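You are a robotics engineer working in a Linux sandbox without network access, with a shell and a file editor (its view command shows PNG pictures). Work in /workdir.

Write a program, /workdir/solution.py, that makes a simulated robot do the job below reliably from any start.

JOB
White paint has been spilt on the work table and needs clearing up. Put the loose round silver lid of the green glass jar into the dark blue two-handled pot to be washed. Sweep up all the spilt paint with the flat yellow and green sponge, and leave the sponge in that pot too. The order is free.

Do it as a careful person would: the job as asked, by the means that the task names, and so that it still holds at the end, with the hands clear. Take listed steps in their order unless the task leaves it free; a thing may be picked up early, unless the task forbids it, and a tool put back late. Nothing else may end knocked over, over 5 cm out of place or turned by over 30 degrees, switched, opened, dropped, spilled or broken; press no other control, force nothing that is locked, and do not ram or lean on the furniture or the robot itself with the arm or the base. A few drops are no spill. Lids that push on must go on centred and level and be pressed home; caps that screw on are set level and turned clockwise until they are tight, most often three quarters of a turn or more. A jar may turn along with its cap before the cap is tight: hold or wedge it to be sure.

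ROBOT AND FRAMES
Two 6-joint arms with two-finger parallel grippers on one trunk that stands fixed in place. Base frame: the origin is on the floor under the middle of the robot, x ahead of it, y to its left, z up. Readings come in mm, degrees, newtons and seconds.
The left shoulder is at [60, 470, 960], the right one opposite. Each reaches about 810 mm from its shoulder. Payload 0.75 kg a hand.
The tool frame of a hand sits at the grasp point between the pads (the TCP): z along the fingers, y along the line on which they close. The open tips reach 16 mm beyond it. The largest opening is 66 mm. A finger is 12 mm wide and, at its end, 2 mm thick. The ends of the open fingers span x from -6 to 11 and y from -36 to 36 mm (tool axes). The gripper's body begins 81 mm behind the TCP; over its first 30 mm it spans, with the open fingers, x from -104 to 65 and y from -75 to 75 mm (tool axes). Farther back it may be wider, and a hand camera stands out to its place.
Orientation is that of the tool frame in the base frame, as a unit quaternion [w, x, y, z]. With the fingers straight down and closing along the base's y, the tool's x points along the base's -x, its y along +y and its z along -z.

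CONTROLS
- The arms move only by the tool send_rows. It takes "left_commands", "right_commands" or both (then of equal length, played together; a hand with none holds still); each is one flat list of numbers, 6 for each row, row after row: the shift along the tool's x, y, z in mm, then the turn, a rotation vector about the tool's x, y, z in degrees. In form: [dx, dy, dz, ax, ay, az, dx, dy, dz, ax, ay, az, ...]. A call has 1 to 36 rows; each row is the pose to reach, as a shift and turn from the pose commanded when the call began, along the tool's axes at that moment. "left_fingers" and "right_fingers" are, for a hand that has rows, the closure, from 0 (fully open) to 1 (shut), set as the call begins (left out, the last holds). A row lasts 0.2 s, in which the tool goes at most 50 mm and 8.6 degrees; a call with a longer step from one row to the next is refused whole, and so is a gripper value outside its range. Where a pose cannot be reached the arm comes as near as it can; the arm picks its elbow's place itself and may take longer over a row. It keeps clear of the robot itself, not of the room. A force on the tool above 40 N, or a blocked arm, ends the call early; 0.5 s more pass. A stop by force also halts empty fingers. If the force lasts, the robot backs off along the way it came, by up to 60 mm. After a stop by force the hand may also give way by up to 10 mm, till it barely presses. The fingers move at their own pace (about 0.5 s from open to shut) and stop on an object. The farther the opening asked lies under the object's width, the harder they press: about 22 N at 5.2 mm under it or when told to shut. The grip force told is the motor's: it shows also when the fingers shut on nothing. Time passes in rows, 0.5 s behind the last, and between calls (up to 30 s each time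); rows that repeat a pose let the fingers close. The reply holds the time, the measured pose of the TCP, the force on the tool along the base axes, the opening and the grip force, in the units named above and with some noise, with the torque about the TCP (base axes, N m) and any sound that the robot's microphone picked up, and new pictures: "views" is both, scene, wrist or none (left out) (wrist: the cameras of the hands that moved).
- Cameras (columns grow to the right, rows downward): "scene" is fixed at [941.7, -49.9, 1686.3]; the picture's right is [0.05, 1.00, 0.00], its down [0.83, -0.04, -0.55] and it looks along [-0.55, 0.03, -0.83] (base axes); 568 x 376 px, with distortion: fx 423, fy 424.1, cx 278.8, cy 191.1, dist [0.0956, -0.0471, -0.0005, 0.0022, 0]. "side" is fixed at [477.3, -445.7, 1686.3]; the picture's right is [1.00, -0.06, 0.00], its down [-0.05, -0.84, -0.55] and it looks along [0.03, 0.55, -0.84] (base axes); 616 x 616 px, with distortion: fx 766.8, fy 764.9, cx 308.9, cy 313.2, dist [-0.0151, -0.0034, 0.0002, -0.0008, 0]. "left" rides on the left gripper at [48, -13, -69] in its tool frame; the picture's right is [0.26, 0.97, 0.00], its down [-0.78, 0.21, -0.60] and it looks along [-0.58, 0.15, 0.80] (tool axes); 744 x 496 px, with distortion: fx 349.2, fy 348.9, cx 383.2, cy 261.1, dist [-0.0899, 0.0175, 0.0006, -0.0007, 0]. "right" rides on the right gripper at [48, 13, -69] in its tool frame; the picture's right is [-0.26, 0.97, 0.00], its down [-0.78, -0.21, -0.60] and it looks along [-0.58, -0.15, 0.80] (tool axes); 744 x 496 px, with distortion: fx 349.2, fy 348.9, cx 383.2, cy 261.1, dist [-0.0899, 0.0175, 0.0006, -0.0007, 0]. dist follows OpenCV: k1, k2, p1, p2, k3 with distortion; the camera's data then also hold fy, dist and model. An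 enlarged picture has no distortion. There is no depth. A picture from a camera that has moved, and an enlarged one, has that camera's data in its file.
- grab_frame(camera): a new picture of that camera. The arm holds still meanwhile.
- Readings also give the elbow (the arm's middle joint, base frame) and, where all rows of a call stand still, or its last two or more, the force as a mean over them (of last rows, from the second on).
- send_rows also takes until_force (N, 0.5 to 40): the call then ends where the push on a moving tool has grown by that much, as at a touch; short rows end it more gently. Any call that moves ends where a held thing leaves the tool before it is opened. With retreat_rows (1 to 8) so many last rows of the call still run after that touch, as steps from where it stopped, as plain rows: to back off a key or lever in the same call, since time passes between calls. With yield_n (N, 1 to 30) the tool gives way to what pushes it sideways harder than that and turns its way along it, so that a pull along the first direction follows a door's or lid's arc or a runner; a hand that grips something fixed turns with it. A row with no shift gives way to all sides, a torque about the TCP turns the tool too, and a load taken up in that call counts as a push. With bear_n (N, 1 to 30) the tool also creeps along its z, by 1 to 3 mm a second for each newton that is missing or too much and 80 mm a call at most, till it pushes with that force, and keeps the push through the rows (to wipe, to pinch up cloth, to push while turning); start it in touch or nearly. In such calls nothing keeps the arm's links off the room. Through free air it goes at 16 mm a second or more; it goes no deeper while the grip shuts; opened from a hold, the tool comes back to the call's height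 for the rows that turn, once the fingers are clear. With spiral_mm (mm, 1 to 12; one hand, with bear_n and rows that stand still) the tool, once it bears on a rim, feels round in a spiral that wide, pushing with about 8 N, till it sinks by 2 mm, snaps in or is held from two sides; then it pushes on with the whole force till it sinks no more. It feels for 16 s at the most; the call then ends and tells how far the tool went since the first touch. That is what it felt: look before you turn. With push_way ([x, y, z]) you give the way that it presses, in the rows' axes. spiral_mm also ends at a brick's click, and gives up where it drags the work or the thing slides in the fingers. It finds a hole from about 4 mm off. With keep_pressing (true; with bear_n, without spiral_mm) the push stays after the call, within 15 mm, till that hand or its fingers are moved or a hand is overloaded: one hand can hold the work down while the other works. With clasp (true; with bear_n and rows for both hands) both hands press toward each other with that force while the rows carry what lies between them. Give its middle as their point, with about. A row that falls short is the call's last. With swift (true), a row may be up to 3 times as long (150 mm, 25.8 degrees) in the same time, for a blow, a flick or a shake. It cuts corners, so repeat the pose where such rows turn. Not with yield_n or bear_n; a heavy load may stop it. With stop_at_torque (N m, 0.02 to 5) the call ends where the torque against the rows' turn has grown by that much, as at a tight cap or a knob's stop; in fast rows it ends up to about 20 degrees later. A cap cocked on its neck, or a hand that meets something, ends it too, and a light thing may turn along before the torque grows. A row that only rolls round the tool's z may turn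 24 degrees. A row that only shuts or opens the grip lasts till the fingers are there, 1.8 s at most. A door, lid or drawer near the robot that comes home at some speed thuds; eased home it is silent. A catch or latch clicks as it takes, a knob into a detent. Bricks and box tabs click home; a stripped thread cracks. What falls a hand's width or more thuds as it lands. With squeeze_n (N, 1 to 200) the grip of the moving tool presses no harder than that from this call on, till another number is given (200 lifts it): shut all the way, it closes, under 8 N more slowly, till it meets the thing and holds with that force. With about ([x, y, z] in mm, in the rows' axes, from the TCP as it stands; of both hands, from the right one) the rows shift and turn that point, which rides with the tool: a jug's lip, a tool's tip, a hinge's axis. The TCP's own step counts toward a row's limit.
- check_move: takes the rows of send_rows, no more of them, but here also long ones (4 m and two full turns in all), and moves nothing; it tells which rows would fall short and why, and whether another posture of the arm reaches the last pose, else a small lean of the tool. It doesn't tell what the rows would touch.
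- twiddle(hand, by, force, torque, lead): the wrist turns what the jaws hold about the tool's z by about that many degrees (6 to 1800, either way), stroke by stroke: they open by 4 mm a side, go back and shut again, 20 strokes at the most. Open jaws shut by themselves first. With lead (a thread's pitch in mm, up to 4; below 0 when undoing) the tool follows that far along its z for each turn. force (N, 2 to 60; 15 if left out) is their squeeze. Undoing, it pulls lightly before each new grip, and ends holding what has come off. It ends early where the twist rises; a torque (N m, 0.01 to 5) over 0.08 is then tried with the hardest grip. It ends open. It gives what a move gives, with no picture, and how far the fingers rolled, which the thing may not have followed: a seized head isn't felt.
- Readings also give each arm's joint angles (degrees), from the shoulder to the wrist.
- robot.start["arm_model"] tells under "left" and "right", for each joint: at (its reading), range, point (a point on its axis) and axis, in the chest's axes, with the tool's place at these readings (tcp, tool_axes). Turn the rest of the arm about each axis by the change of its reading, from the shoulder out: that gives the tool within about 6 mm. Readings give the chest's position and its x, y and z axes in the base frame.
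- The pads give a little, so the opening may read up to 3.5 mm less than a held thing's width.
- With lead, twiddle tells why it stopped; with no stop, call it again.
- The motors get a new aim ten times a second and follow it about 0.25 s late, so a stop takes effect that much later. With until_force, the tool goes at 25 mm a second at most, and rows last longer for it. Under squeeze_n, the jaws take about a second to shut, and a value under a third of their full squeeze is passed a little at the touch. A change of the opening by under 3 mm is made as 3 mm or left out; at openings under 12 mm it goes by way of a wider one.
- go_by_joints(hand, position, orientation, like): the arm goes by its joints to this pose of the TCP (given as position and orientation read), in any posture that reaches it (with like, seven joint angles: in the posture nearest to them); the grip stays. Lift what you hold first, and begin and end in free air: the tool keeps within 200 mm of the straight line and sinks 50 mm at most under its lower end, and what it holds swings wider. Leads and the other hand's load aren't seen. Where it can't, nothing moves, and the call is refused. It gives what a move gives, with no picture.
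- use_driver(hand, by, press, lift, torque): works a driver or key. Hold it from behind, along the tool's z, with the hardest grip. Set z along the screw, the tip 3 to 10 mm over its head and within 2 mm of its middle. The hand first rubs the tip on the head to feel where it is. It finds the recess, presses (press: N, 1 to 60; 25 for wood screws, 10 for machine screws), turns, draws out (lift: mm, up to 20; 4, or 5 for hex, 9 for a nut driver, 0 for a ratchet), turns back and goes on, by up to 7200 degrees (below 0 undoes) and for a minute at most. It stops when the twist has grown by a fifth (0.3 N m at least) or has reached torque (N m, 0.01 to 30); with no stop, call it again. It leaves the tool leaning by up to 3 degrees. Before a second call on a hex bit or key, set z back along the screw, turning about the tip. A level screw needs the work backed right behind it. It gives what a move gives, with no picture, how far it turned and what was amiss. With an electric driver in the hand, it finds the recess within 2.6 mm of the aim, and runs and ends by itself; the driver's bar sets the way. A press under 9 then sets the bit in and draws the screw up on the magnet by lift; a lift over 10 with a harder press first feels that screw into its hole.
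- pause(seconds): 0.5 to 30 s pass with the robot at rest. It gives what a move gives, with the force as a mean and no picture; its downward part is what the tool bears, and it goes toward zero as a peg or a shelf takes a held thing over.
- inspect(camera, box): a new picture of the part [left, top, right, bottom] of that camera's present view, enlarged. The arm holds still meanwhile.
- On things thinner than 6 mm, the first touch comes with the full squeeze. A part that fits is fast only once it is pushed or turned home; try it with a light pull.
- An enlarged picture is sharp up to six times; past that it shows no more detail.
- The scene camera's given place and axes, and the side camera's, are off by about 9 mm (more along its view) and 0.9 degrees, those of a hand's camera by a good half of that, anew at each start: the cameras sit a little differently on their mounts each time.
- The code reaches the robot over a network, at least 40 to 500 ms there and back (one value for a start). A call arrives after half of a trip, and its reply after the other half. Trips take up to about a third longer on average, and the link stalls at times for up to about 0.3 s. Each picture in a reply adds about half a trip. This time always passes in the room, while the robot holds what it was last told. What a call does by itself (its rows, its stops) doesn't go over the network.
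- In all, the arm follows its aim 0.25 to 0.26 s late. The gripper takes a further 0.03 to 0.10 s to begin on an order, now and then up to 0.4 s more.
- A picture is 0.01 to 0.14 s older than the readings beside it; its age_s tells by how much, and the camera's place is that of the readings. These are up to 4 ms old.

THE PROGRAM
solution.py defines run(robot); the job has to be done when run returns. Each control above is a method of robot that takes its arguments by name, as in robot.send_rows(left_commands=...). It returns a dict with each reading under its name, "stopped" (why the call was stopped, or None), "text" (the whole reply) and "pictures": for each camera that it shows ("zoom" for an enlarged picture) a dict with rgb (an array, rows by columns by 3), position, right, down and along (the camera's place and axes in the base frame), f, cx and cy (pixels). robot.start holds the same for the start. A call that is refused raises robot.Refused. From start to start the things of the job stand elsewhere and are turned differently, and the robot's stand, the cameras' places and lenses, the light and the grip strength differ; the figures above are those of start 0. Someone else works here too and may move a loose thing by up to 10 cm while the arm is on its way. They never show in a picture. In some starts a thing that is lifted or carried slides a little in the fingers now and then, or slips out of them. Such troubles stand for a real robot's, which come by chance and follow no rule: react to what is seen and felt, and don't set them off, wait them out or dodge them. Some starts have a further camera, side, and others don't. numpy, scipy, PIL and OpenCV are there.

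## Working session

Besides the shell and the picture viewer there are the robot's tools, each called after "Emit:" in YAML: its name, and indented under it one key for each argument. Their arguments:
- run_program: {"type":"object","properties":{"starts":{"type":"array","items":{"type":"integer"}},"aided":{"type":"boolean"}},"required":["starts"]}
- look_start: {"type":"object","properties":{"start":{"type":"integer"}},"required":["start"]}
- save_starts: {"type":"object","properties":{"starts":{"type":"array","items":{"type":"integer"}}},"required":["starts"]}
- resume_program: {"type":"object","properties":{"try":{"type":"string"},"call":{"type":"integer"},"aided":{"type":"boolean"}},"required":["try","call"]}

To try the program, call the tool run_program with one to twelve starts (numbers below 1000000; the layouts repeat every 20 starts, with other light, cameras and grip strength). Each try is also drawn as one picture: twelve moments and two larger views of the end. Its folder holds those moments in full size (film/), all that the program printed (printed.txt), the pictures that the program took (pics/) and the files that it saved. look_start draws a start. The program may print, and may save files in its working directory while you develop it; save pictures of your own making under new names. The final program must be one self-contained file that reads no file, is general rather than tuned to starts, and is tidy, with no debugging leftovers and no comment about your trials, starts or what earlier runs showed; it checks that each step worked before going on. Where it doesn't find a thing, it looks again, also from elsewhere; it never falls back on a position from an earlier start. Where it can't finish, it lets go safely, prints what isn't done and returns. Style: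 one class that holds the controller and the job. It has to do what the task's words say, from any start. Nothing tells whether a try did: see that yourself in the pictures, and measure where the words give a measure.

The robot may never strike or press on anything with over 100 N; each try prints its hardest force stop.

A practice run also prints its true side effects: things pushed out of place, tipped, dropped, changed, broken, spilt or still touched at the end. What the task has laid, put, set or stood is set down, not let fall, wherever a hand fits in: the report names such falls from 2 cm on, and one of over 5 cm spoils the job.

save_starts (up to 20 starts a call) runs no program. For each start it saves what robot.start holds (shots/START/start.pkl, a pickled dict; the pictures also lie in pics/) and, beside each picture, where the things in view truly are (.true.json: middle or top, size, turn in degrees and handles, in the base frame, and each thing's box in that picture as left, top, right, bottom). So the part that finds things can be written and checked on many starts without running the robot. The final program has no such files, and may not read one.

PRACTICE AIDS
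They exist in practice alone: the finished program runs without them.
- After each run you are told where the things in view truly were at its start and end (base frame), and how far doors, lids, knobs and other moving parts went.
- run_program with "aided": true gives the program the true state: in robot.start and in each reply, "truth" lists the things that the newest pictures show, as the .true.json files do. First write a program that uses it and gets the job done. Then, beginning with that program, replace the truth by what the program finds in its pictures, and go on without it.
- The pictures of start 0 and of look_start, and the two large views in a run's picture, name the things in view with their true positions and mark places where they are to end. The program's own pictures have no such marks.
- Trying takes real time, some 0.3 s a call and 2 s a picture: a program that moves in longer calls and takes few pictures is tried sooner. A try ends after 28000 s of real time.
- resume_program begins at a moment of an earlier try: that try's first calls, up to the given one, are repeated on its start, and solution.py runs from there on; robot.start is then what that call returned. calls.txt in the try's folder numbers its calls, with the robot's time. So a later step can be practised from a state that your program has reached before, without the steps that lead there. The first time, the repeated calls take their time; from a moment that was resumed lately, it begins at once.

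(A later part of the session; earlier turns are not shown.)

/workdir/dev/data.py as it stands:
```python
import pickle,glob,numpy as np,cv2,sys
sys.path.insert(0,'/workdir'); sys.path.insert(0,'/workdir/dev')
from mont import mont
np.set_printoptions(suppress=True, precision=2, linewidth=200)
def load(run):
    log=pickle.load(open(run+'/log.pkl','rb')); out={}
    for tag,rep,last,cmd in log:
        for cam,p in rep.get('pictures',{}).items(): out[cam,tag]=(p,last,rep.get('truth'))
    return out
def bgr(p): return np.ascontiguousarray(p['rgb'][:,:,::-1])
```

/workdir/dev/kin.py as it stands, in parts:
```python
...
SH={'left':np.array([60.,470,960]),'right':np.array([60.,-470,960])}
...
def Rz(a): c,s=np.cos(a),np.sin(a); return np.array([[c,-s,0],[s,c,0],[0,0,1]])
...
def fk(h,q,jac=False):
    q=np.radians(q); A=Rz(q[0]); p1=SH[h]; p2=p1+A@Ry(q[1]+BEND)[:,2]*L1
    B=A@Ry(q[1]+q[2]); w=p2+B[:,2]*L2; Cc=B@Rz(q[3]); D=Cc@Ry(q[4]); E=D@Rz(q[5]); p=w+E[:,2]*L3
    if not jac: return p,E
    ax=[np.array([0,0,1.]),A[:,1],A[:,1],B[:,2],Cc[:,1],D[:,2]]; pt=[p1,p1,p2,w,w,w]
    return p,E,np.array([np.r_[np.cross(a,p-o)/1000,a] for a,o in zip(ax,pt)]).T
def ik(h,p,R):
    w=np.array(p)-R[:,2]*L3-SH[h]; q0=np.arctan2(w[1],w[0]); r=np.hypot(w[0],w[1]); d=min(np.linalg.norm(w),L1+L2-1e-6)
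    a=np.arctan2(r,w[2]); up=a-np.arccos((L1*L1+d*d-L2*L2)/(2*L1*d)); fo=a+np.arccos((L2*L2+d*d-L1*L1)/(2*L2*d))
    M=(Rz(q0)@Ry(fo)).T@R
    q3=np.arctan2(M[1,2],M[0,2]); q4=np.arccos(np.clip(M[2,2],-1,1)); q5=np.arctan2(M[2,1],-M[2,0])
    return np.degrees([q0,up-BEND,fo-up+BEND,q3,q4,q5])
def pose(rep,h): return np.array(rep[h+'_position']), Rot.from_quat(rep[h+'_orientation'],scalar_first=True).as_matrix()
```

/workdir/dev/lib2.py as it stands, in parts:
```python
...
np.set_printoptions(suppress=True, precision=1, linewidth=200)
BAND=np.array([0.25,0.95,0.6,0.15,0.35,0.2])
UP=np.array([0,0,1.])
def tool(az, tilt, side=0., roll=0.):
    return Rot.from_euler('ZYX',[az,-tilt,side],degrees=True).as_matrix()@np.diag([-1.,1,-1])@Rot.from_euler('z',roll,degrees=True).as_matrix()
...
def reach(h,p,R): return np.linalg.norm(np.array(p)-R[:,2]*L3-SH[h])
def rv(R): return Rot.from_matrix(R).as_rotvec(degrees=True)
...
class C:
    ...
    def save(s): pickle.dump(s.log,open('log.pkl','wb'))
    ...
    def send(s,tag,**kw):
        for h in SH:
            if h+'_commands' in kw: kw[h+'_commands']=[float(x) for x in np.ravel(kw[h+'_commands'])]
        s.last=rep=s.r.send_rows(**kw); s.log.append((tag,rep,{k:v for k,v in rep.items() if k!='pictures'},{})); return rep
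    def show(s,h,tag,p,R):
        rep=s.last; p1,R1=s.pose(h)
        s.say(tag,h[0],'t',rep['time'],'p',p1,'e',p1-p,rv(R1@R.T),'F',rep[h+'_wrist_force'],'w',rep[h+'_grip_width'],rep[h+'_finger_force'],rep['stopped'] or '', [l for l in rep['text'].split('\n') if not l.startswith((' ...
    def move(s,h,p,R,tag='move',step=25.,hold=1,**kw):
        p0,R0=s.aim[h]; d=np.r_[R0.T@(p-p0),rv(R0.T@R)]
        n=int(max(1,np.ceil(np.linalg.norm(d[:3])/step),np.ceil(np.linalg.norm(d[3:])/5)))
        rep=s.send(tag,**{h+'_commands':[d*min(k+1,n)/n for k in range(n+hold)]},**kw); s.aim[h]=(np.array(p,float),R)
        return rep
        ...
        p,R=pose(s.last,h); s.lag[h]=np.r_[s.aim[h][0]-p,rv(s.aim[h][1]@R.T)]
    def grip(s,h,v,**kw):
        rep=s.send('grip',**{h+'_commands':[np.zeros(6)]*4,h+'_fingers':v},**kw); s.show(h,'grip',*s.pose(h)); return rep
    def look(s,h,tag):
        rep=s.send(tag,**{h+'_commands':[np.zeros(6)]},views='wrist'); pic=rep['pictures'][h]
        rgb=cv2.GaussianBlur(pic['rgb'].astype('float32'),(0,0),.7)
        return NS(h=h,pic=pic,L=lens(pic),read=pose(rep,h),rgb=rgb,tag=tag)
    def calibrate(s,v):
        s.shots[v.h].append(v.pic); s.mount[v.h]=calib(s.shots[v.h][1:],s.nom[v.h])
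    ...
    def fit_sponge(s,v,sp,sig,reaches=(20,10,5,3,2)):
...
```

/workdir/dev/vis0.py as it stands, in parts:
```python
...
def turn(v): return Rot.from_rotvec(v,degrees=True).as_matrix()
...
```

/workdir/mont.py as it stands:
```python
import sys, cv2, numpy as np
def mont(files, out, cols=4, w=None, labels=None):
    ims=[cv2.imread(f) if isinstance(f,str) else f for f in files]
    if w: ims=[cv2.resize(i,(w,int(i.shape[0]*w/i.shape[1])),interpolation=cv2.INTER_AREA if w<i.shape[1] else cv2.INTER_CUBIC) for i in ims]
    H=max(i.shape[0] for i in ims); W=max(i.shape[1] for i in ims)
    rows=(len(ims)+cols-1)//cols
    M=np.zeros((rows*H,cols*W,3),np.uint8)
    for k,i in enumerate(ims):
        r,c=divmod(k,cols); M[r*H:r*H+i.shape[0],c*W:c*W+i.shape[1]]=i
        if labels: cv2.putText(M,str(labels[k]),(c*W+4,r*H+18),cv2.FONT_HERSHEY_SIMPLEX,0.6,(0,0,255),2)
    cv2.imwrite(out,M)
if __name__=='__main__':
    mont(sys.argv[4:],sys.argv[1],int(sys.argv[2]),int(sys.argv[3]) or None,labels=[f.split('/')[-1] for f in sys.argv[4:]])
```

View /workdir/view/a.png

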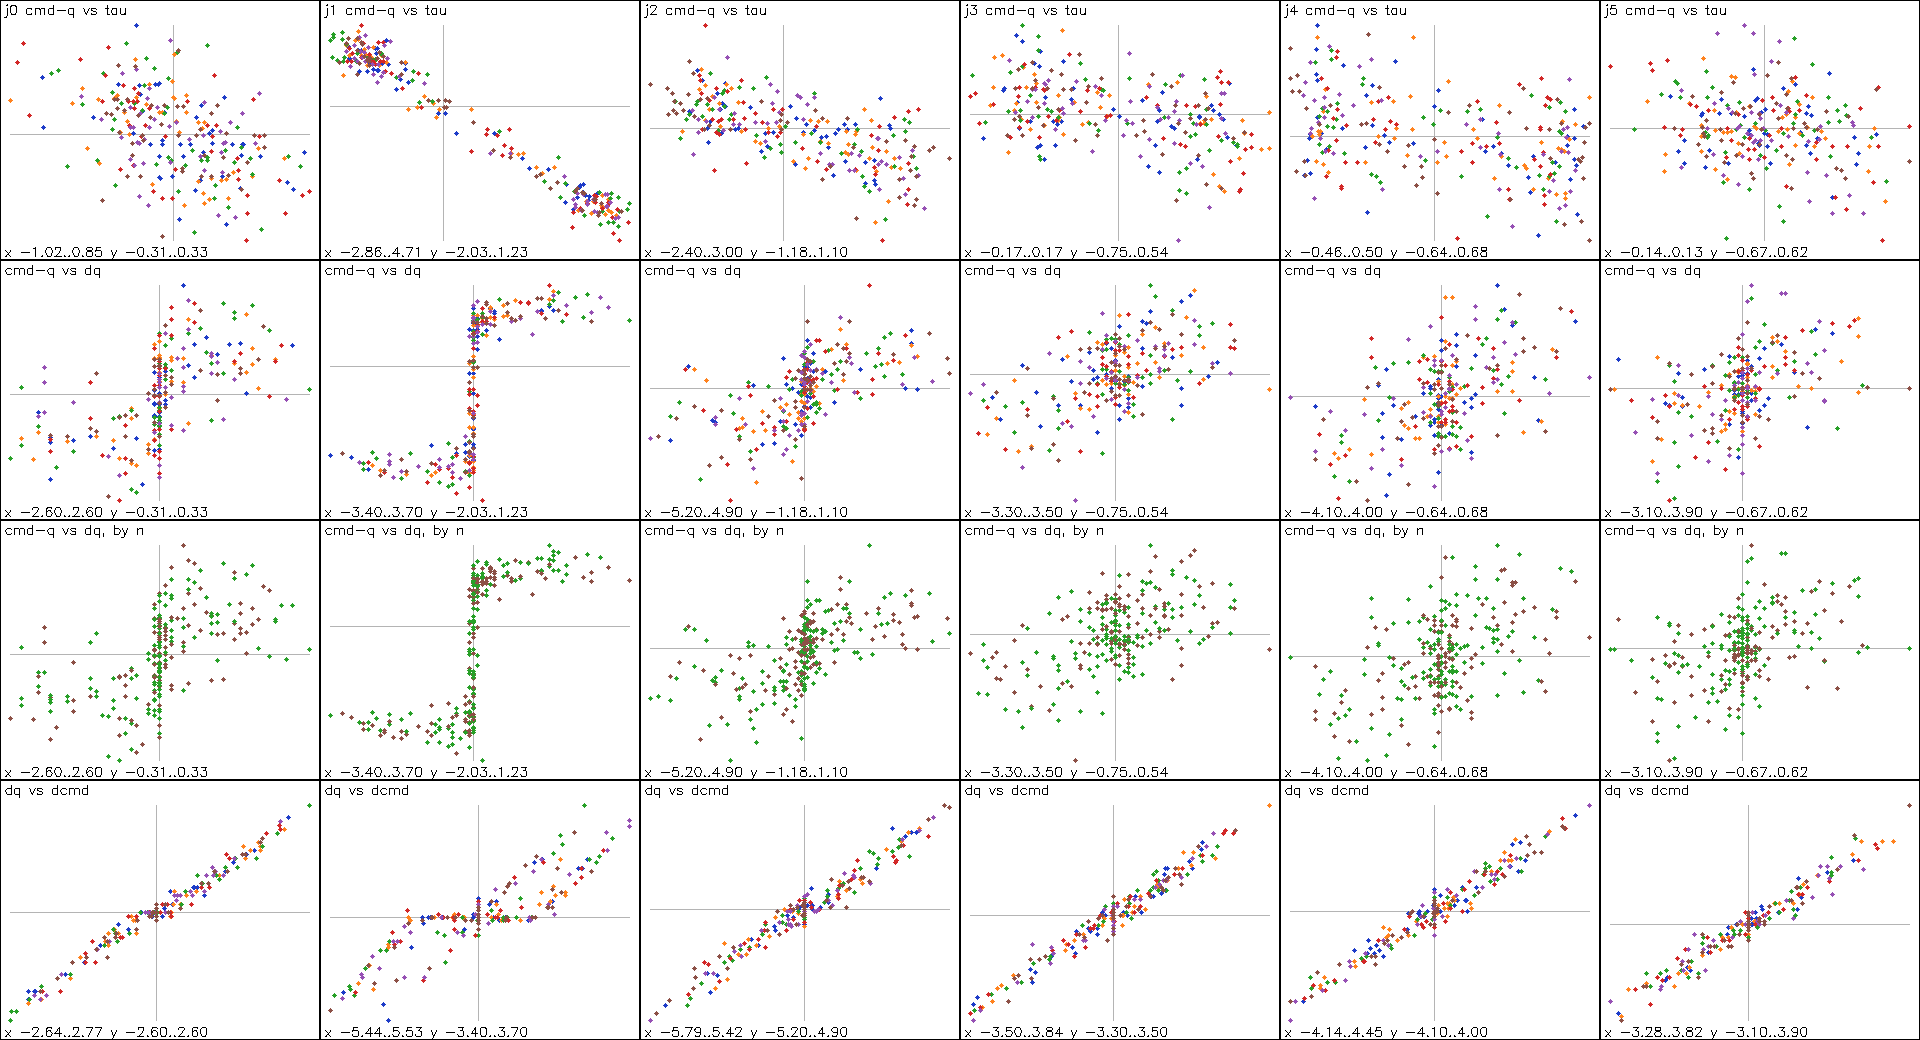

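```bash
cd /workdir; cat > dev/a5.py <<'E'
import sys; sys.path.insert(0,'dev')
from data import *
from kin import *
for ri,run in enumerate(sorted(glob.glob('runs/008*'))):
    log=pickle.load(open(run+'/id.pkl','rb'))
    for hi,h in enumerate(SH):
        X=[];Y=[];Q=[]
        for hh,n,qc,rep in log:
            if hh!=h: continue
            qr=np.delete(rep[h+'_joint angles'],2)*([-1,1,1,-1,1,-1] if h=='left' else 1)
            _,R,J=fk(h,qr,True); F=np.array(rep[h+'_wrist_force']); tau=J.T@np.r_[F,np.cross(-R[:,2]*.2,F)+rep[h+'_torque']]
            p,R=pose(rep,h); pc,Rc=fk(h,qc); A=Rz(np.radians(qr[0]))
            Y.append(np.r_[A.T@(pc-p),A.T@Rot.from_matrix(Rc@R.T).as_rotvec(degrees=True)]); X.append(np.r_[tau,1]); Q.append(qc-qr)
        X=np.array(X);Y=np.array(Y);Q=np.array(Q); b=np.linalg.lstsq(X,Y,rcond=None)[0]; r=Y-X@b
        print(run[-7:],h[0],'raw',Y.std(0),'res',r.std(0),'lag1',np.array([np.corrcoef(r[1:,k],r[:-1,k])[0,1] for k in range(6)]))
        if ri==0:
            rq=Q-X@np.linalg.lstsq(X,Q,rcond=None)[0]; print(np.corrcoef(rq.T)); print(b)
E
python3 dev/a5.py
```

```text
_start0 l raw [1.91 1.2  9.69 0.17 0.95 0.17] res [0.36 0.92 1.16 0.13 0.15 0.15] lag1 [-0.01 -0.07 -0.01 -0.07  0.08 -0.06]
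[[ 1.    0.13  0.01 -0.43 -0.04  0.12]
 [ 0.13  1.   -0.68  0.05  0.7  -0.19]
 [ 0.01 -0.68  1.   -0.09 -0.9   0.19]
 [-0.43  0.05 -0.09  1.    0.15 -0.47]
 [-0.04  0.7  -0.9   0.15  1.   -0.27]
 [ 0.12 -0.19  0.19 -0.47 -0.27  1.  ]]
[[-0.   -1.63 -1.06 -0.07  0.15 -0.22]
 [-0.77 -0.12  4.02 -0.01 -0.37 -0.01]
 [ 0.64 -0.08  1.81  0.02 -0.33  0.04]
 [-0.88 -0.46  6.69  1.16 -0.87 -0.34]
 [ 1.42 -0.51  0.53 -0.01 -0.35 -0.08]
 [-0.79 -3.87 -4.32 -3.86  0.82  0.22]
 [-0.43 -0.63  4.68  0.64 -0.59 -0.02]]
_start0 r raw [1.8  1.13 9.97 0.2  1.04 0.2 ] res [0.36 0.8  1.3  0.14 0.17 0.15] lag1 [-0.07 -0.02  0.07 -0.21  0.05  0.11]
[[ 1.    0.1  -0.08 -0.46  0.05  0.2 ]
 [ 0.1   1.   -0.63 -0.01  0.65  0.14]
 [-0.08 -0.63  1.   -0.13 -0.87  0.04]
 [-0.46 -0.01 -0.13  1.    0.13 -0.49]
 [ 0.05  0.65 -0.87  0.13  1.   -0.05]
 [ 0.2   0.14  0.04 -0.49 -0.05  1.  ]]
[[ 0.01 -2.26 -1.34 -0.03  0.14 -0.31]
 [-0.64 -0.07  3.75  0.   -0.37 -0.02]
 [ 0.65  0.06  1.59  0.   -0.26 -0.02]
 [ 0.61 -7.74 -4.59 -0.01  0.91 -1.19]
 [ 1.47  0.25  1.54 -0.02 -0.48  0.1 ]
 [ 0.18  5.77  5.59 -2.65 -1.87  2.19]
 [-0.32  0.42  3.45 -0.4  -0.36  0.1 ]]
_start3 l raw [ 2.37  1.6  11.28  0.16  1.11  0.22] res [0.71 1.08 1.23 0.12 0.17 0.17] lag1 [ 0.3   0.18 -0.27  0.16 -0.18  0.17]
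_start3 r raw [ 1.88  1.37 10.6   0.19  1.08  0.22] res [0.54 0.81 1.37 0.12 0.18 0.14] lag1 [ 0.36 -0.01 -0.05  0.05 -0.2  -0.1 ]
_start7 l raw [ 2.21  1.03 11.7   0.17  1.15  0.2 ] res [0.53 0.94 1.47 0.11 0.16 0.18] lag1 [ 0.23  0.15  0.16 -0.22 -0.03 -0.08]
_start7 r raw [ 1.7   1.08 10.42  0.16  1.16  0.16] res [0.52 0.81 1.13 0.11 0.15 0.13] lag1 [-0.06  0.13  0.14  0.1  -0.1  -0.02]
```

```bash
cd /workdir; python3 - <<'E'
s=open('dev/lib2.py').read()
a=s.index("    def move(s,h"); b=s.index("    def grip(s")
s=s[:a]+'''    def strain(s,h):
        rep=s.last; q=ik(h,*pose(rep,h)); _,R,J=fk(h,q,True); F=np.array(rep[h+'_wrist_force'])
        return -GIVE*(J.T@np.r_[F,np.cross(-R[:,2]*.2,F)+rep[h+'_torque']])
    def path(s,h,poses,tag='go',step=25.,hold=2,**kw):
        e=s.err[h]; p0,R0=pose(s.last,h); q0=ik(h,p0,R0); pl=s.strain(h); pc,Rc=fk(h,q0+pl); pl=np.clip(pl,BACK,FORTH)
        qs=[q0]
        for pt,Rt in poses:
            p=np.array(pt,float)-UP*e[2]; R=turn([e[0],e[1],0]).T@Rt; w=rv(R0.T@R)
            n=int(max(1,np.ceil(np.linalg.norm(p-p0)/step),np.ceil(np.linalg.norm(w)/min(5,step/2))))
            qs+=[ik(h,p0+(p-p0)*k/n,R0@turn(w*k/n)) for k in range(1,n+1)]; p0,R0=p,R
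        qs=np.array(qs); cmds=[]; ref=q0.copy()
        for k in range(len(qs)):
            ahead=qs[min(k+1,len(qs)-1)]; mv=np.abs(ahead-ref)>.1
            pl=np.where(mv,np.where(ahead>ref,FORTH,BACK),pl); ref=np.where(mv,ahead,ref); cmds.append(qs[k]+pl)
        out=[];prev=np.zeros(6)
        for q in cmds:
            pk,Rk=fk(h,q); r=np.r_[Rc.T@(pk-pc),rv(Rc.T@Rk)]
            m=int(max(1,np.ceil(np.linalg.norm(r[:3]-prev[:3])/48),np.ceil(np.linalg.norm(r[3:]-prev[3:])/8)))
            out+=[prev+(r-prev)*(i+1)/m for i in range(m)]; prev=r
        rep=s.send(tag,**{h+'_commands':out+out[-1:]*hold},**kw); s.show(h,tag,pt,Rt)
        return rep
    def go(s,h,p,R,tag='go',**kw): return s.path(h,[(p,R)],tag,**kw)
    def shift(s,h,d,**kw):
        p,R=s.pose(h); return s.go(h,p+d,R,'shift',**kw)
'''+s[b:]
s=s.replace("BAND=np.array([0.25,0.95,0.6,0.15,0.35,0.2])","GIVE=np.array([.2,.385,.22,.8,.35,0]); FORTH=np.array([.1,.85,.33,.08,.15,0]); BACK=-np.array([.1,1.45,.42,.08,.15,0])")
open('dev/lib2.py','w').write(s)
E
cat > dev/e8.py <<'E'
def run(robot):
    c=C(robot); T={t['name']:t for t in robot.start['truth']}
    co=np.array(T['sponge']['corners'])[:,:2]; e=[co[1]-co[0],co[2]-co[1]]; e=max(e,key=np.linalg.norm)
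    sp=np.r_[co.mean(0),np.degrees(np.arctan(e[1]/e[0]))]
    h='right'
    c.go(h,[470,-200,1120],tool(10,15)); v=c.look(h,'survey'); c.calibrate(v)
    sp,_=c.fit_sponge(v,sp,[20,20,10,3,3,8],(40,30,20,10,5,3,2))
    def at(up,side=0,back=0,lean=0):
        Ro=turn([0,0,sp[2]]); R=Ro@turn([lean,0,0])@tool(0,t)
        return np.r_[sp[:2],892+up]+Ro@[-5-back,side-32.5,0]-R@[3,-33,16],R
    for t in range(20,60,2):
        if max(reach(h,*at(k,0,0,l)) for k in (-20,30) for l in (0,14))<590: break
    def tips():
        p,R=c.pose(h); Ro=turn([0,0,sp[2]])
        return np.array([Ro.T@(p+R@[3,33*s,16]-[*sp[:2],892])-[0,32.5*s,0] for s in (-1,1)]).ravel()
    c.go(h,*at(70,0,50)); v=c.look(h,'far'); c.calibrate(v); sp,_=c.fit_sponge(v,sp,[20,20,10,1,1,3])
    c.go(h,*at(25,-5,10,14)); v=c.look(h,'mid'); sp,t0=c.fit_sponge(v,sp,[20,20,10,.5,.5,2]); print(t,tips())
    c.go(h,*at(-7,-5,0,14),step=8); v=c.look(h,'one'); sp,t0=c.fit_sponge(v,sp,[5,5,3,.1,.1,.5]); print(tips())
    c.go(h,*at(-7,3,0,14),step=4); v=c.look(h,'push'); sp,t0=c.fit_sponge(v,sp,[5,5,3,.1,.1,.3]); print(tips())
    c.path(h,[at(-7,k*.5,0,14-k*3.5) for k in (1,2,3,4)],step=8); v=c.look(h,'both'); sp,t0=c.fit_sponge(v,sp,[5,5,3,.1,.1,.3]); print(tips())
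    c.go(h,*at(-21),step=5); v=c.look(h,'down'); sp,t0=c.fit_sponge(v,sp,[5,5,3,.1,.1,.3]); print(tips())
    for w in (56,48,40):
        c.grip(h,1-w/66); c.look(h,'shut%d'%w); print(w,c.last[h+'_grip_width'],c.last[h+'_finger_force'])
    c.shift(h,UP*30,step=10); c.look(h,'lift'); print(c.last[h+'_grip_width'])
    c.save()
E
cat dev/kin.py dev/vis0.py dev/lib2.py dev/e8.py > solution.py
```

```text
(no output)
```

Emit:
run_program:
  starts: [0,3,7,13,9,14]
  aided: true

```text
start 0: the program ran to its end; ended at 37 s after 22 calls; force stops 0; side effects: sponge is still touched; picture: runs/009_start0/film.png
truly, at the start (base frame, mm): jar lid middle [590.0, 180.0, 867.0], turned 90.0 degrees; enamel dye pot middle [611.0, 17.0, 910.0], turned 174.0 degrees; sponge middle [600.0, -140.0, 876.0]
truly, at the end (base frame, mm): jar lid middle [590.0, 180.0, 867.0], turned 90.0 degrees; enamel dye pot middle [612.0, 19.0, 910.0], turned 174.0 degrees; sponge middle [603.0, -133.0, 905.0]; badge blank middle [810.0, -70.0, 863.0], turned -90.0 degrees; badge blank middle [810.0, -220.0, 863.0], turned -90.0 degrees; badge blank middle [840.0, -145.0, 863.0], turned -90.0 degrees; coat button middle [800.0, -335.0, 862.0], turned 142.0 degrees; coat button middle [800.0, -370.0, 862.0], turned 56.0 degrees; pigment jar middle [714.0, 214.0, 914.0], turned 19.0 degrees; plywood hang tag middle [800.0, 179.0, 862.0], turned -101.0 degrees; pattern weight middle [950.0, 10.0, 880.0], turned -144.0 degrees; plywood hang tag middle [850.0, 209.0, 862.0], turned -79.0 degrees
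24 [-16.4  -3.8  23.  -15.7  -4.7  38.8]
[-4.9 -3.9 -4.9 -4.7 -4.9 11.3]
[-4.9  0.2 -8.5 -6.  -0.8  7.4]
[-3.6  0.1 -3.4 -2.1  1.1 -2.7]
[ -3.6   0.2 -14.6  -3.1   1.2 -14.3]
56 55.4 2.4
48 48.9 4.4
40 41.3 5.6
40.9

start 3: the program ran to its end; ended at 40 s after 22 calls; force stops 0; side effects: sponge is still touched; picture: runs/009_start3/film.png
truly, at the start (base frame, mm): jar lid middle [590.0, 280.0, 867.0], turned 90.0 degrees; enamel dye pot middle [655.0, 120.0, 910.0], turned -180.0 degrees; sponge middle [586.0, -32.0, 876.0]
truly, at the end (base frame, mm): jar lid middle [590.0, 280.0, 867.0], turned 90.0 degrees; enamel dye pot middle [655.0, 120.0, 910.0], turned -180.0 degrees; sponge middle [586.0, -28.0, 903.0]; badge blank middle [810.0, 30.0, 863.0], turned -90.0 degrees; badge blank middle [810.0, -120.0, 863.0], turned -90.0 degrees; badge blank middle [840.0, -45.0, 863.0], turned -90.0 degrees; coat button middle [800.0, -235.0, 862.0], turned 142.0 degrees; coat button middle [800.0, -270.0, 862.0], turned 56.0 degrees; coat button middle [835.0, -235.0, 862.0], turned -48.0 degrees; coat button middle [835.0, -270.0, 862.0], turned 165.0 degrees; pigment jar middle [691.0, 316.0, 914.0], turned 164.0 degrees; plywood hang tag middle [800.0, 279.0, 862.0], turned -101.0 degrees; pattern weight middle [950.0, 110.0, 880.0], turned -144.0 degrees; rubber stamp middle [950.0, -240.0, 899.0], turned -100.0 degrees; plywood hang tag middle [850.0, 309.0, 862.0], turned -79.0 degrees
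38 [-12.9  -4.9  32.1 -11.7  -6.1  48.7]
[-4.  -5.9 -6.4 -3.7 -6.8  9.4]
[-5.2 -0.2 -6.2 -4.9 -1.3 10.3]
[-4.6  0.5 -8.5 -6.8  1.4 -8.8]
[ -4.1  -0.3 -16.8  -4.2   0.7 -17.1]
56 55.0 3.1
48 46.9 5.9
40 39.4 6.9
39.2

start 7: the program ran to its end; ended at 32 s after 22 calls; force stops 0; side effects: sponge is still touched; picture: runs/009_start7/film.png
truly, at the start (base frame, mm): jar lid middle [590.0, 230.0, 867.0], turned 90.0 degrees; enamel dye pot middle [682.0, 67.0, 910.0], turned -178.0 degrees; sponge middle [600.0, -90.0, 876.0]
truly, at the end (base frame, mm): jar lid middle [590.0, 230.0, 867.0], turned 90.0 degrees; enamel dye pot middle [682.0, 67.0, 910.0], turned -178.0 degrees; sponge middle [600.0, -83.0, 904.0]; badge blank middle [810.0, -20.0, 863.0], turned -90.0 degrees; badge blank middle [810.0, -170.0, 863.0], turned -90.0 degrees; badge blank middle [840.0, -95.0, 863.0], turned -90.0 degrees; coat button middle [800.0, -285.0, 862.0], turned 142.0 degrees; coat button middle [800.0, -320.0, 862.0], turned 56.0 degrees; coat button middle [835.0, -285.0, 862.0], turned -48.0 degrees; coat button middle [835.0, -320.0, 862.0], turned 165.0 degrees; plywood hang tag middle [800.0, 229.0, 862.0], turned -101.0 degrees; pattern weight middle [950.0, 60.0, 880.0], turned -144.0 degrees; rubber stamp middle [950.0, -290.0, 899.0], turned -100.0 degrees; plywood hang tag middle [850.0, 259.0, 862.0], turned -79.0 degrees
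36 [-12.8  -5.7  28.3 -11.9  -6.6  44.1]
[ -5.5  -6.  -11.2  -4.8  -6.9   4.6]
[-5.5 -0.1 -7.7 -5.9 -1.3  9.2]
[-4.8  0.5 -4.7 -7.6  1.5 -5.6]
[ -4.7  -0.7 -20.1  -4.5   0.3 -19.9]
56 55.3 3.3
48 46.9 5.4
40 39.3 7.7
39.1

start 13: the program ran to its end; ended at 41 s after 22 calls; force stops 0; side effects: sponge is still touched; picture: runs/009_start13/film.png
truly, at the start (base frame, mm): jar lid middle [590.0, 230.0, 867.0], turned 90.0 degrees; enamel dye pot middle [655.0, 70.0, 910.0], turned -180.0 degrees; sponge middle [661.0, -83.0, 876.0]
truly, at the end (base frame, mm): jar lid middle [590.0, 230.0, 867.0], turned 90.0 degrees; enamel dye pot middle [655.0, 70.0, 910.0], turned -180.0 degrees; sponge middle [660.0, -76.0, 900.0]; badge blank middle [810.0, -20.0, 863.0], turned -90.0 degrees; badge blank middle [810.0, -170.0, 863.0], turned -90.0 degrees; badge blank middle [840.0, -95.0, 863.0], turned -90.0 degrees; coat button middle [800.0, -285.0, 862.0], turned 142.0 degrees; coat button middle [835.0, -285.0, 862.0], turned -48.0 degrees; coat button middle [800.0, -320.0, 862.0], turned 56.0 degrees; coat button middle [835.0, -320.0, 862.0], turned 165.0 degrees; pattern weight middle [950.0, 60.0, 880.0], turned -144.0 degrees; plywood hang tag middle [800.0, 229.0, 862.0], turned -101.0 degrees; rubber stamp middle [950.0, -290.0, 899.0], turned -100.0 degrees; plywood hang tag middle [850.0, 259.0, 862.0], turned -79.0 degrees; badge press ram middle [1048.0, -100.0, 972.0], slid to -0.0 (shut 0.0, open 42.0); pattern weight middle [1025.0, 80.0, 880.0], turned 2.0 degrees
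truly, parts that move: badge press ram slides from 0 (shut) to 42 (open) mm: -0 at the start, -0 to -0 on the way, -0 at the end
50 [-13.3  -5.3  28.  -13.1  -6.2  44. ]
[-5.3 -4.1 -6.8 -4.4 -5.1  9.2]
[-2.  -0.5 -1.  -2.2 -1.6 15.5]
[-2.7  0.8 -4.  -6.8  1.7 -4. ]
[ -4.6  -0.7 -20.7  -4.6   0.3 -20.9]
56 56.9 2.9
48 48.8 5.6
40 41.0 8.2
41.2

start 9: the program ran to its end; ended at 33 s after 22 calls; force stops 0; side effects: sponge is still touched; picture: runs/009_start9/film.png
truly, at the start (base frame, mm): jar lid middle [590.0, 230.0, 867.0], turned 90.0 degrees; enamel dye pot middle [655.0, 70.0, 910.0], turned -180.0 degrees; sponge middle [642.0, -82.0, 876.0]
truly, at the end (base frame, mm): jar lid middle [590.0, 230.0, 867.0], turned 90.0 degrees; enamel dye pot middle [655.0, 71.0, 910.0], turned -180.0 degrees; sponge middle [642.0, -73.0, 907.0]; badge blank middle [810.0, -20.0, 863.0], turned -90.0 degrees; badge blank middle [810.0, -170.0, 863.0], turned -90.0 degrees; badge blank middle [840.0, -95.0, 863.0], turned -90.0 degrees; coat button middle [800.0, -285.0, 862.0], turned 142.0 degrees; coat button middle [835.0, -285.0, 862.0], turned -48.0 degrees; coat button middle [800.0, -320.0, 862.0], turned 56.0 degrees; coat button middle [835.0, -320.0, 862.0], turned 165.0 degrees; pattern weight middle [950.0, 60.0, 880.0], turned -144.0 degrees; plywood hang tag middle [800.0, 229.0, 862.0], turned -101.0 degrees; rubber stamp middle [950.0, -290.0, 899.0], turned -100.0 degrees; plywood hang tag middle [850.0, 259.0, 862.0], turned -79.0 degrees; badge press ram middle [1048.0, -100.0, 972.0], slid to -0.0 (shut 0.0, open 42.0); pattern weight middle [1025.0, 80.0, 880.0], turned 2.0 degrees
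truly, parts that move: badge press ram slides from 0 (shut) to 42 (open) mm: -0 at the start, -0 to -0 on the way, -0 at the end
50 [-16.   -7.   17.2 -15.5  -7.9  32.9]
[-3.2 -5.4 -1.7 -2.6 -6.5 14.7]
[-1.7 -0.  -1.1 -2.  -1.1 15.3]
[-2.3  1.  -1.  -4.4  2.  -0.6]
[ -4.    0.2 -13.9  -6.2   1.2 -13.6]
56 55.4 3.0
48 47.0 5.3
40 40.8 6.7
40.6

start 14: the program ran to its end; ended at 37 s after 22 calls; force stops 0; side effects: sponge is still touched; picture: runs/009_start14/film.png
truly, at the start (base frame, mm): jar lid middle [590.0, 230.0, 867.0], turned 90.0 degrees; enamel dye pot middle [655.0, 70.0, 910.0], turned -180.0 degrees; sponge middle [573.0, -84.0, 876.0]
truly, at the end (base frame, mm): jar lid middle [590.0, 230.0, 867.0], turned 90.0 degrees; enamel dye pot middle [655.0, 70.0, 910.0], turned -180.0 degrees; sponge middle [575.0, -76.0, 906.0]; badge blank middle [810.0, -20.0, 863.0], turned -90.0 degrees; badge blank middle [810.0, -170.0, 863.0], turned -90.0 degrees; badge blank middle [840.0, -95.0, 863.0], turned -90.0 degrees; coat button middle [800.0, -285.0, 862.0], turned 142.0 degrees; coat button middle [800.0, -320.0, 862.0], turned 56.0 degrees; coat button middle [835.0, -285.0, 862.0], turned -48.0 degrees; coat button middle [835.0, -320.0, 862.0], turned 165.0 degrees; plywood hang tag middle [800.0, 229.0, 862.0], turned -101.0 degrees; pattern weight middle [950.0, 60.0, 880.0], turned -144.0 degrees; rubber stamp middle [950.0, -290.0, 899.0], turned -100.0 degrees; plywood hang tag middle [850.0, 259.0, 862.0], turned -79.0 degrees
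32 [-13.8  -5.   23.2 -13.3  -6.   39.1]
[-5.9 -3.6 -6.5 -5.6 -4.6  9.6]
[-3.9 -0.2 -3.8 -3.6 -1.3 12.5]
[-4.1  0.4 -4.7 -5.7  1.4 -4.5]
[ -4.8  -0.4 -19.5  -4.3   0.6 -19.7]
56 55.0 3.4
48 46.6 5.9
40 38.9 7.9
38.6
```

```bash
cd /workdir; for s in 0 9 13; do grep -v fit runs/009_start$s/dbg.txt | cut -c1-150; done; python3 - <<'E'
import sys; sys.path.insert(0,'dev')
from data import *
ims=[];lb=[]
for s in (0,3,7,13,9):
    run=f'runs/009_start{s}'; d=load(run)
    ims+=[cv2.imread(glob.glob(run+'/d*_push.jpg')[0]),cv2.imread(glob.glob(run+'/d*_down.jpg')[0]),bgr(d['right','shut48'][0]),bgr(d['right','lift'][0])]; lb+=[f'{s} push',f'{s} down','shut48','lift']
mont(ims,'view/a.png',4,w=450,labels=lb)
E
```

```text
go r t 2.7 p [ 470.6 -199.8 1120.1] e [0.6 0.2 0.1] [ 0.3  0.2 -0.3] F [-16.2, -9.9, -9.9] w 65.9 0.0  
go r t 7.0 p [ 546.3 -136.1  977.1] e [ 2.   0.6 -0.7] [-0.1  0.1  0.5] F [-17.9, -15.6, -5.4] w 65.9 0.0  
go r t 10.4 p [ 582.6 -150.3  939. ] e [-1.3  0.  -1.4] [ 0.1  0.1 -0.3] F [2.7, 1.8, 5.4] w 65.9 0.1  
go r t 13.7 p [ 593.5 -150.4  910.6] e [0.1 1.  2.3] [ 0.3  0.1 -0.1] F [1.5, 1.0, 5.1] w 65.9 0.1  
go r t 16.6 p [ 592.9 -143.1  906.8] e [-0.1  0.4 -1.6] [-0.  -0.3  0.3] F [-7.0, -5.2, 3.6] w 65.9 0.1  
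go r t 20.0 p [ 595.6 -136.8  903.8] e [ 2.3 -0.5  2.9] [ 0.4 -0.4 -0.2] F [-10.1, -9.2, 0.8] w 65.7 0.0  
go r t 23.4 p [ 595.3 -136.4  893.9] e [1.6 0.5 7.1] [ 0.3 -0.6 -0.5] F [3.1, 1.0, 5.8] w 65.7 0.0  
grip r t 26.5 p [ 595.4 -136.   891.9] e [0. 0. 0.] [0. 0. 0.] F [8.8, 5.4, 8.2] w 55.4 2.7  
grip r t 29.7 p [ 595.4 -136.4  890.9] e [0. 0. 0.] [0. 0. 0.] F [3.6, 3.2, 3.0] w 48.9 4.4 stopped in row 2 (right hand): the held thing left the too
grip r t 32.6 p [ 596.3 -136.4  892.1] e [0. 0. 0.] [0. 0. 0.] F [-11.2, -8.1, -0.7] w 41.3 5.1  
shift r t 35.9 p [ 596.4 -136.2  924.3] e [0.  0.1 1.8] [ 0.3 -0.2 -0.2] F [9.3, 6.4, -5.8] w 40.9 4.7  
go r t 3.0 p [ 469.7 -202.4 1116.3] e [-0.3 -2.4 -3.7] [ 0.2  0.6 -0.4] F [-15.4, -10.9, -8.8] w 66.0 0.0  
go r t 7.1 p [587.5 -81.8 974.6] e [1.6 2.  0. ] [-0.3 -0.   0.2] F [-14.9, -16.5, -0.5] w 66.0 0.1  
go r t 10.2 p [617.5 -93.6 929.3] e [-0.8 -1.2 -7.9] [-0.2  0.6 -0.2] F [5.3, 5.7, 3.5] w 66.0 0.1  
go r t 13.2 p [630.2 -92.9 910.8] e [ 2.  -0.4  5.6] [ 0.4 -0.4 -0.4] F [-14.4, -11.2, 4.0] w 66.0 0.0  
go r t 15.9 p [632.1 -83.9 910.9] e [3.3 0.5 5.7] [ 0.4 -0.3 -0. ] F [-17.3, -16.1, 1.4] w 66.0 0.1  
go r t 19.1 p [629.6 -75.6 903.5] e [0.1 1.8 5.9] [ 0.4 -0.6  0.1] F [-20.0, -20.2, 1.4] w 66.0 0.0  
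go r t 22.2 p [629.1 -75.5 889.4] e [1.1 0.4 5.8] [ 0.2 -0.2  0.1] F [-18.4, -20.3, 1.6] w 65.9 0.1  
grip r t 24.7 p [629.4 -75.3 890.9] e [0. 0. 0.] [0. 0. 0.] F [-16.4, -18.0, 3.1] w 55.4 2.9  
grip r t 26.9 p [629.7 -74.5 890.3] e [0. 0. 0.] [0. 0. 0.] F [-10.9, -10.9, 0.8] w 47.2 5.4 stopped in row 2 (right hand): the held thing left the to
grip r t 29.1 p [629.8 -74.5 891.1] e [0. 0. 0.] [0. 0. 0.] F [-12.8, -12.6, -0.2] w 40.8 6.9 stopped in row 1 (right hand): the held thing left the t
shift r t 31.7 p [629.3 -74.5 923.7] e [-0.5 -0.1  2.4] [ 0.4 -0.4  0.1] F [2.1, 1.9, -7.2] w 40.6 6.3  
go r t 3.1 p [ 471.3 -201.2 1116.5] e [ 1.3 -1.2 -3.5] [ 0.   0.7 -0.3] F [-16.3, -10.7, -9.8] w 66.1 0.0  
go r t 7.9 p [605.  -90.  969.1] e [-0.1  0.1 -5.5] [-0.7  0.6 -0. ] F [-17.8, -17.1, -0.8] w 66.1 0.1  
go r t 11.7 p [635.  -85.8 940.7] e [ 0.2 -0.6  3.5] [ 0.4 -0.5  0.1] F [2.7, 2.7, 6.6] w 66.1 0.1  
go r t 15.5 p [642.7 -83.3 904.8] e [-0.6  1.  -0.4] [ 0.   0.2 -0.2] F [-19.1, -14.8, 2.6] w 66.1 0.0  
go r t 18.8 p [644.9 -77.9 911.6] e [ 3.1 -1.6  6.4] [ 0.5 -0.6 -0.1] F [-8.5, -7.2, 4.1] w 66.1 0.0  
go r t 22.6 p [641.5 -70.7 901.2] e [0.2 0.9 3.6] [ 0.3 -0.5 -0.1] F [-22.1, -22.3, 0.9] w 66.1 0.1  
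go r t 26.2 p [641.5 -71.  884. ] e [ 0.2 -0.4  0.4] [-0.1 -0.2  0.1] F [-20.5, -21.1, 1.9] w 66.1 0.1  
grip r t 29.5 p [642.5 -70.5 884.6] e [0. 0. 0.] [0. 0. 0.] F [-10.1, -10.2, 2.9] w 56.9 2.8  
grip r t 32.8 p [642.7 -70.3 884.5] e [0. 0. 0.] [0. 0. 0.] F [8.9, 7.8, 4.3] w 48.6 5.5  
grip r t 36.0 p [642.5 -70.1 884.1] e [0. 0. 0.] [0. 0. 0.] F [-5.7, -4.9, 3.8] w 41.0 7.8  
shift r t 39.5 p [642.3 -69.4 910.1] e [-0.3  0.7 -4.1] [-0.1  0.6  0.2] F [-14.8, -13.9, -3.2] w 41.2 7.0 stopped in row 5 (right hand): the held thi
```

View /workdir/view/a.png

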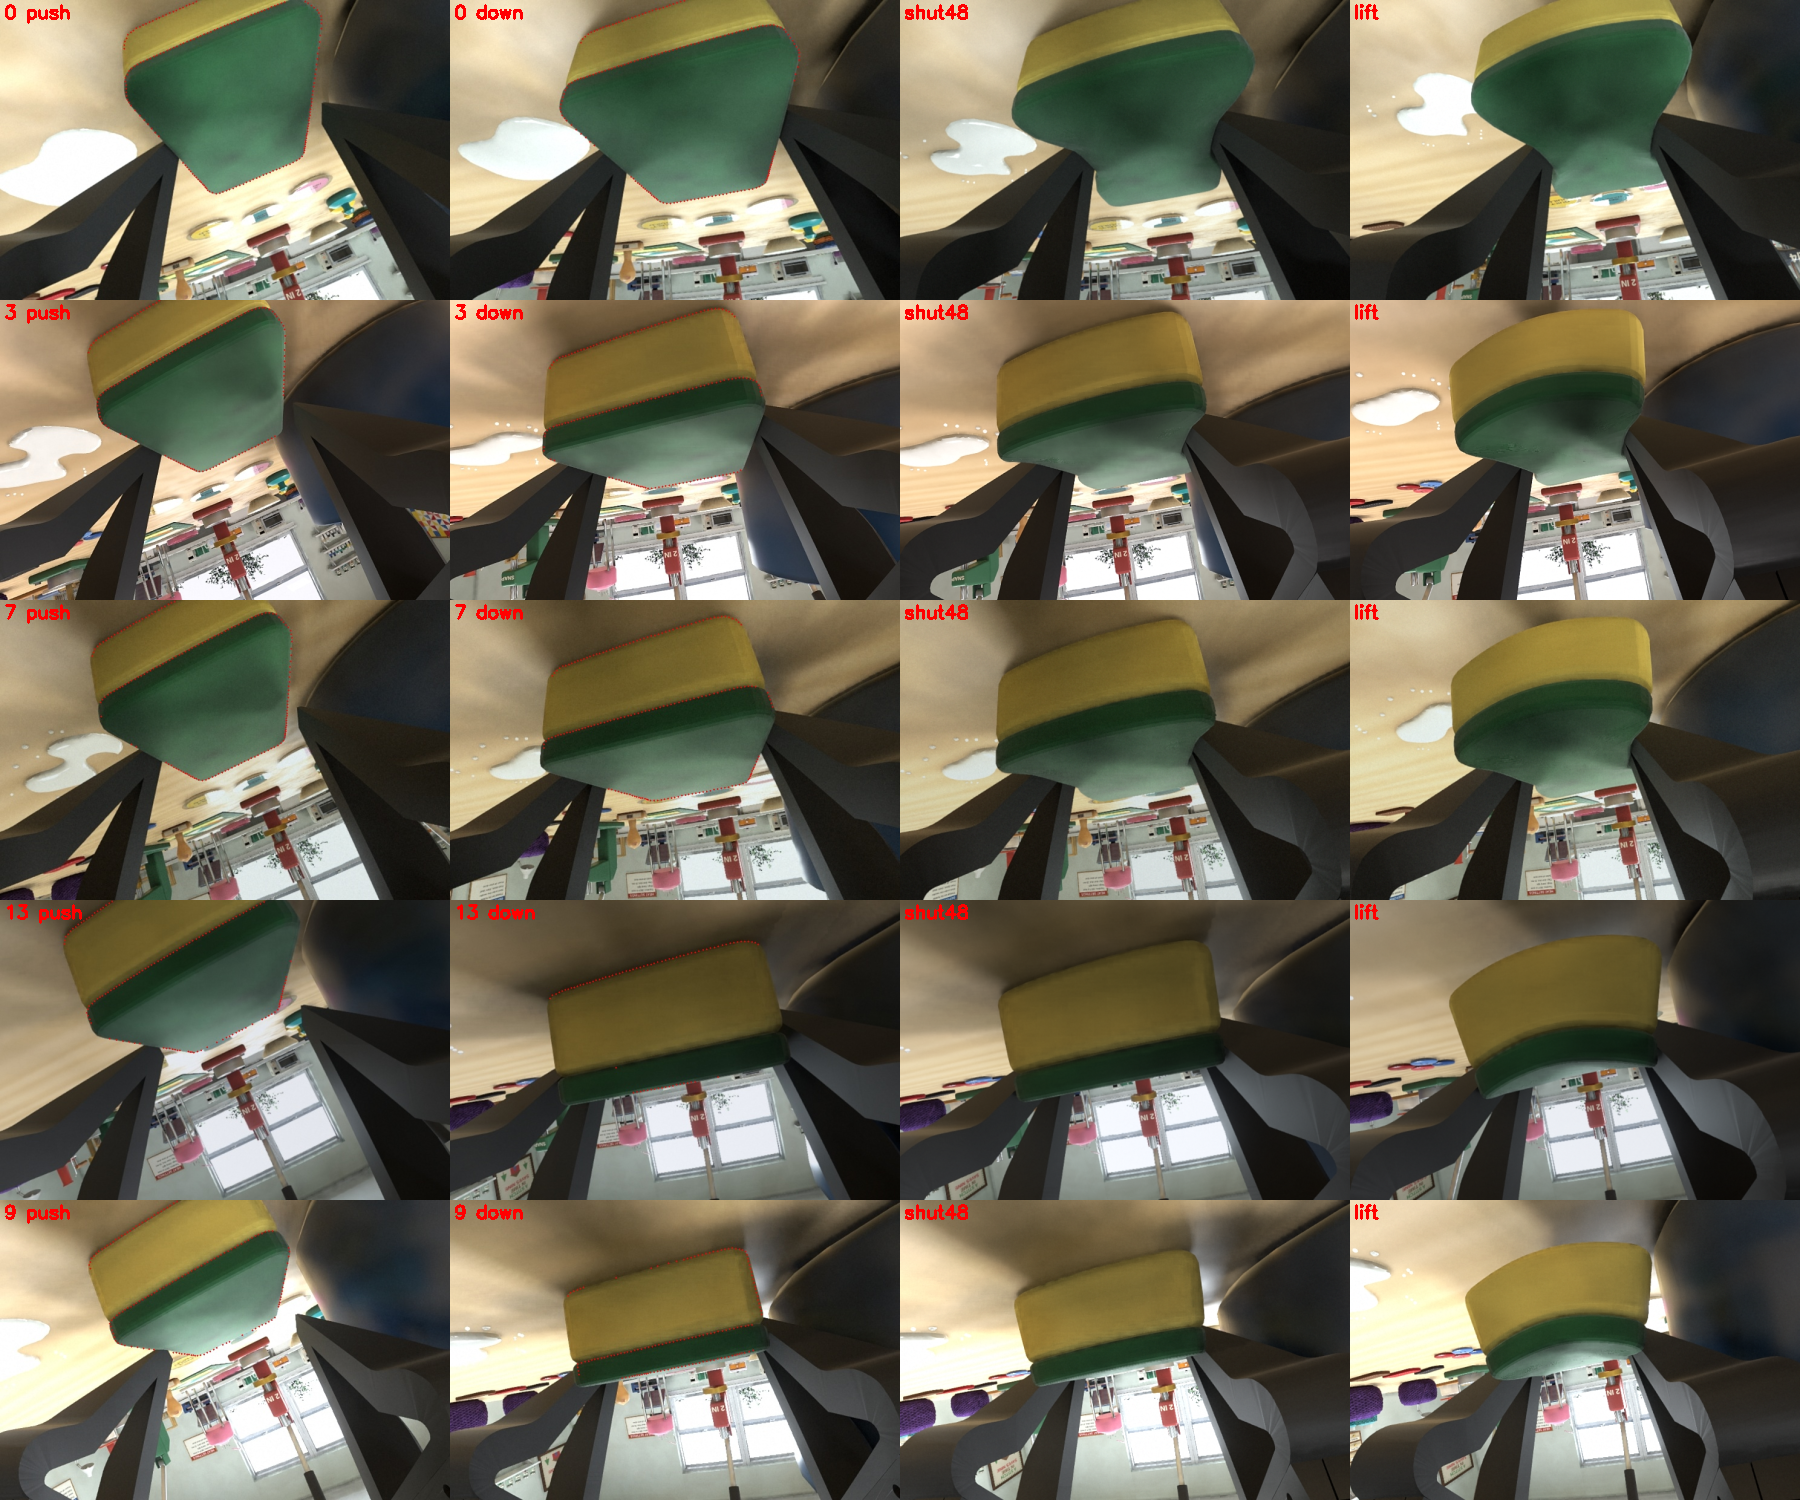

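```bash
cd /workdir; ls runs/009_start9/film runs/009_start9/pics | head -60; cat runs/009_start13/calls.txt | tail -8 | cut -c1-250; python3 - <<'E'
import sys; sys.path.insert(0,'dev')
from data import *
log=pickle.load(open('runs/009_start13/log.pkl','rb'))
for tag,rep,_,_ in log:
    if rep['stopped']: print(rep['stopped'])
E
```

```text
runs/009_start9/film:
00_0s.png
01_7s.png
02_7s.png
03_13s.png
04_13s.png
05_19s.png
06_19s.png
07_25s.png
08_25s.png
09_30s.png
10_30s.png
11_33s.png

runs/009_start9/pics:
000_left.json
000_left.png
000_right.json
000_right.png
000_scene.json
000_scene.png
000_side.json
000_side.png
002_right.json
002_right.png
005_right.json
005_right.png
007_right.json
007_right.png
010_right.json
010_right.png
012_right.json
012_right.png
015_right.json
015_right.png
017_right.json
017_right.png
020_right.json
020_right.png
022_right.json
022_right.png
024_right.json
024_right.png
027_right.json
027_right.png
15 29.5 s send_rows
16 30.6 s send_rows
17 32.8 s send_rows
18 33.9 s send_rows
19 36.0 s send_rows
20 37.0 s send_rows
21 39.5 s send_rows
22 40.6 s send_rows
stopped in row 5 (right hand): the held thing left the tool; the commanded pose is now the measured one
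```

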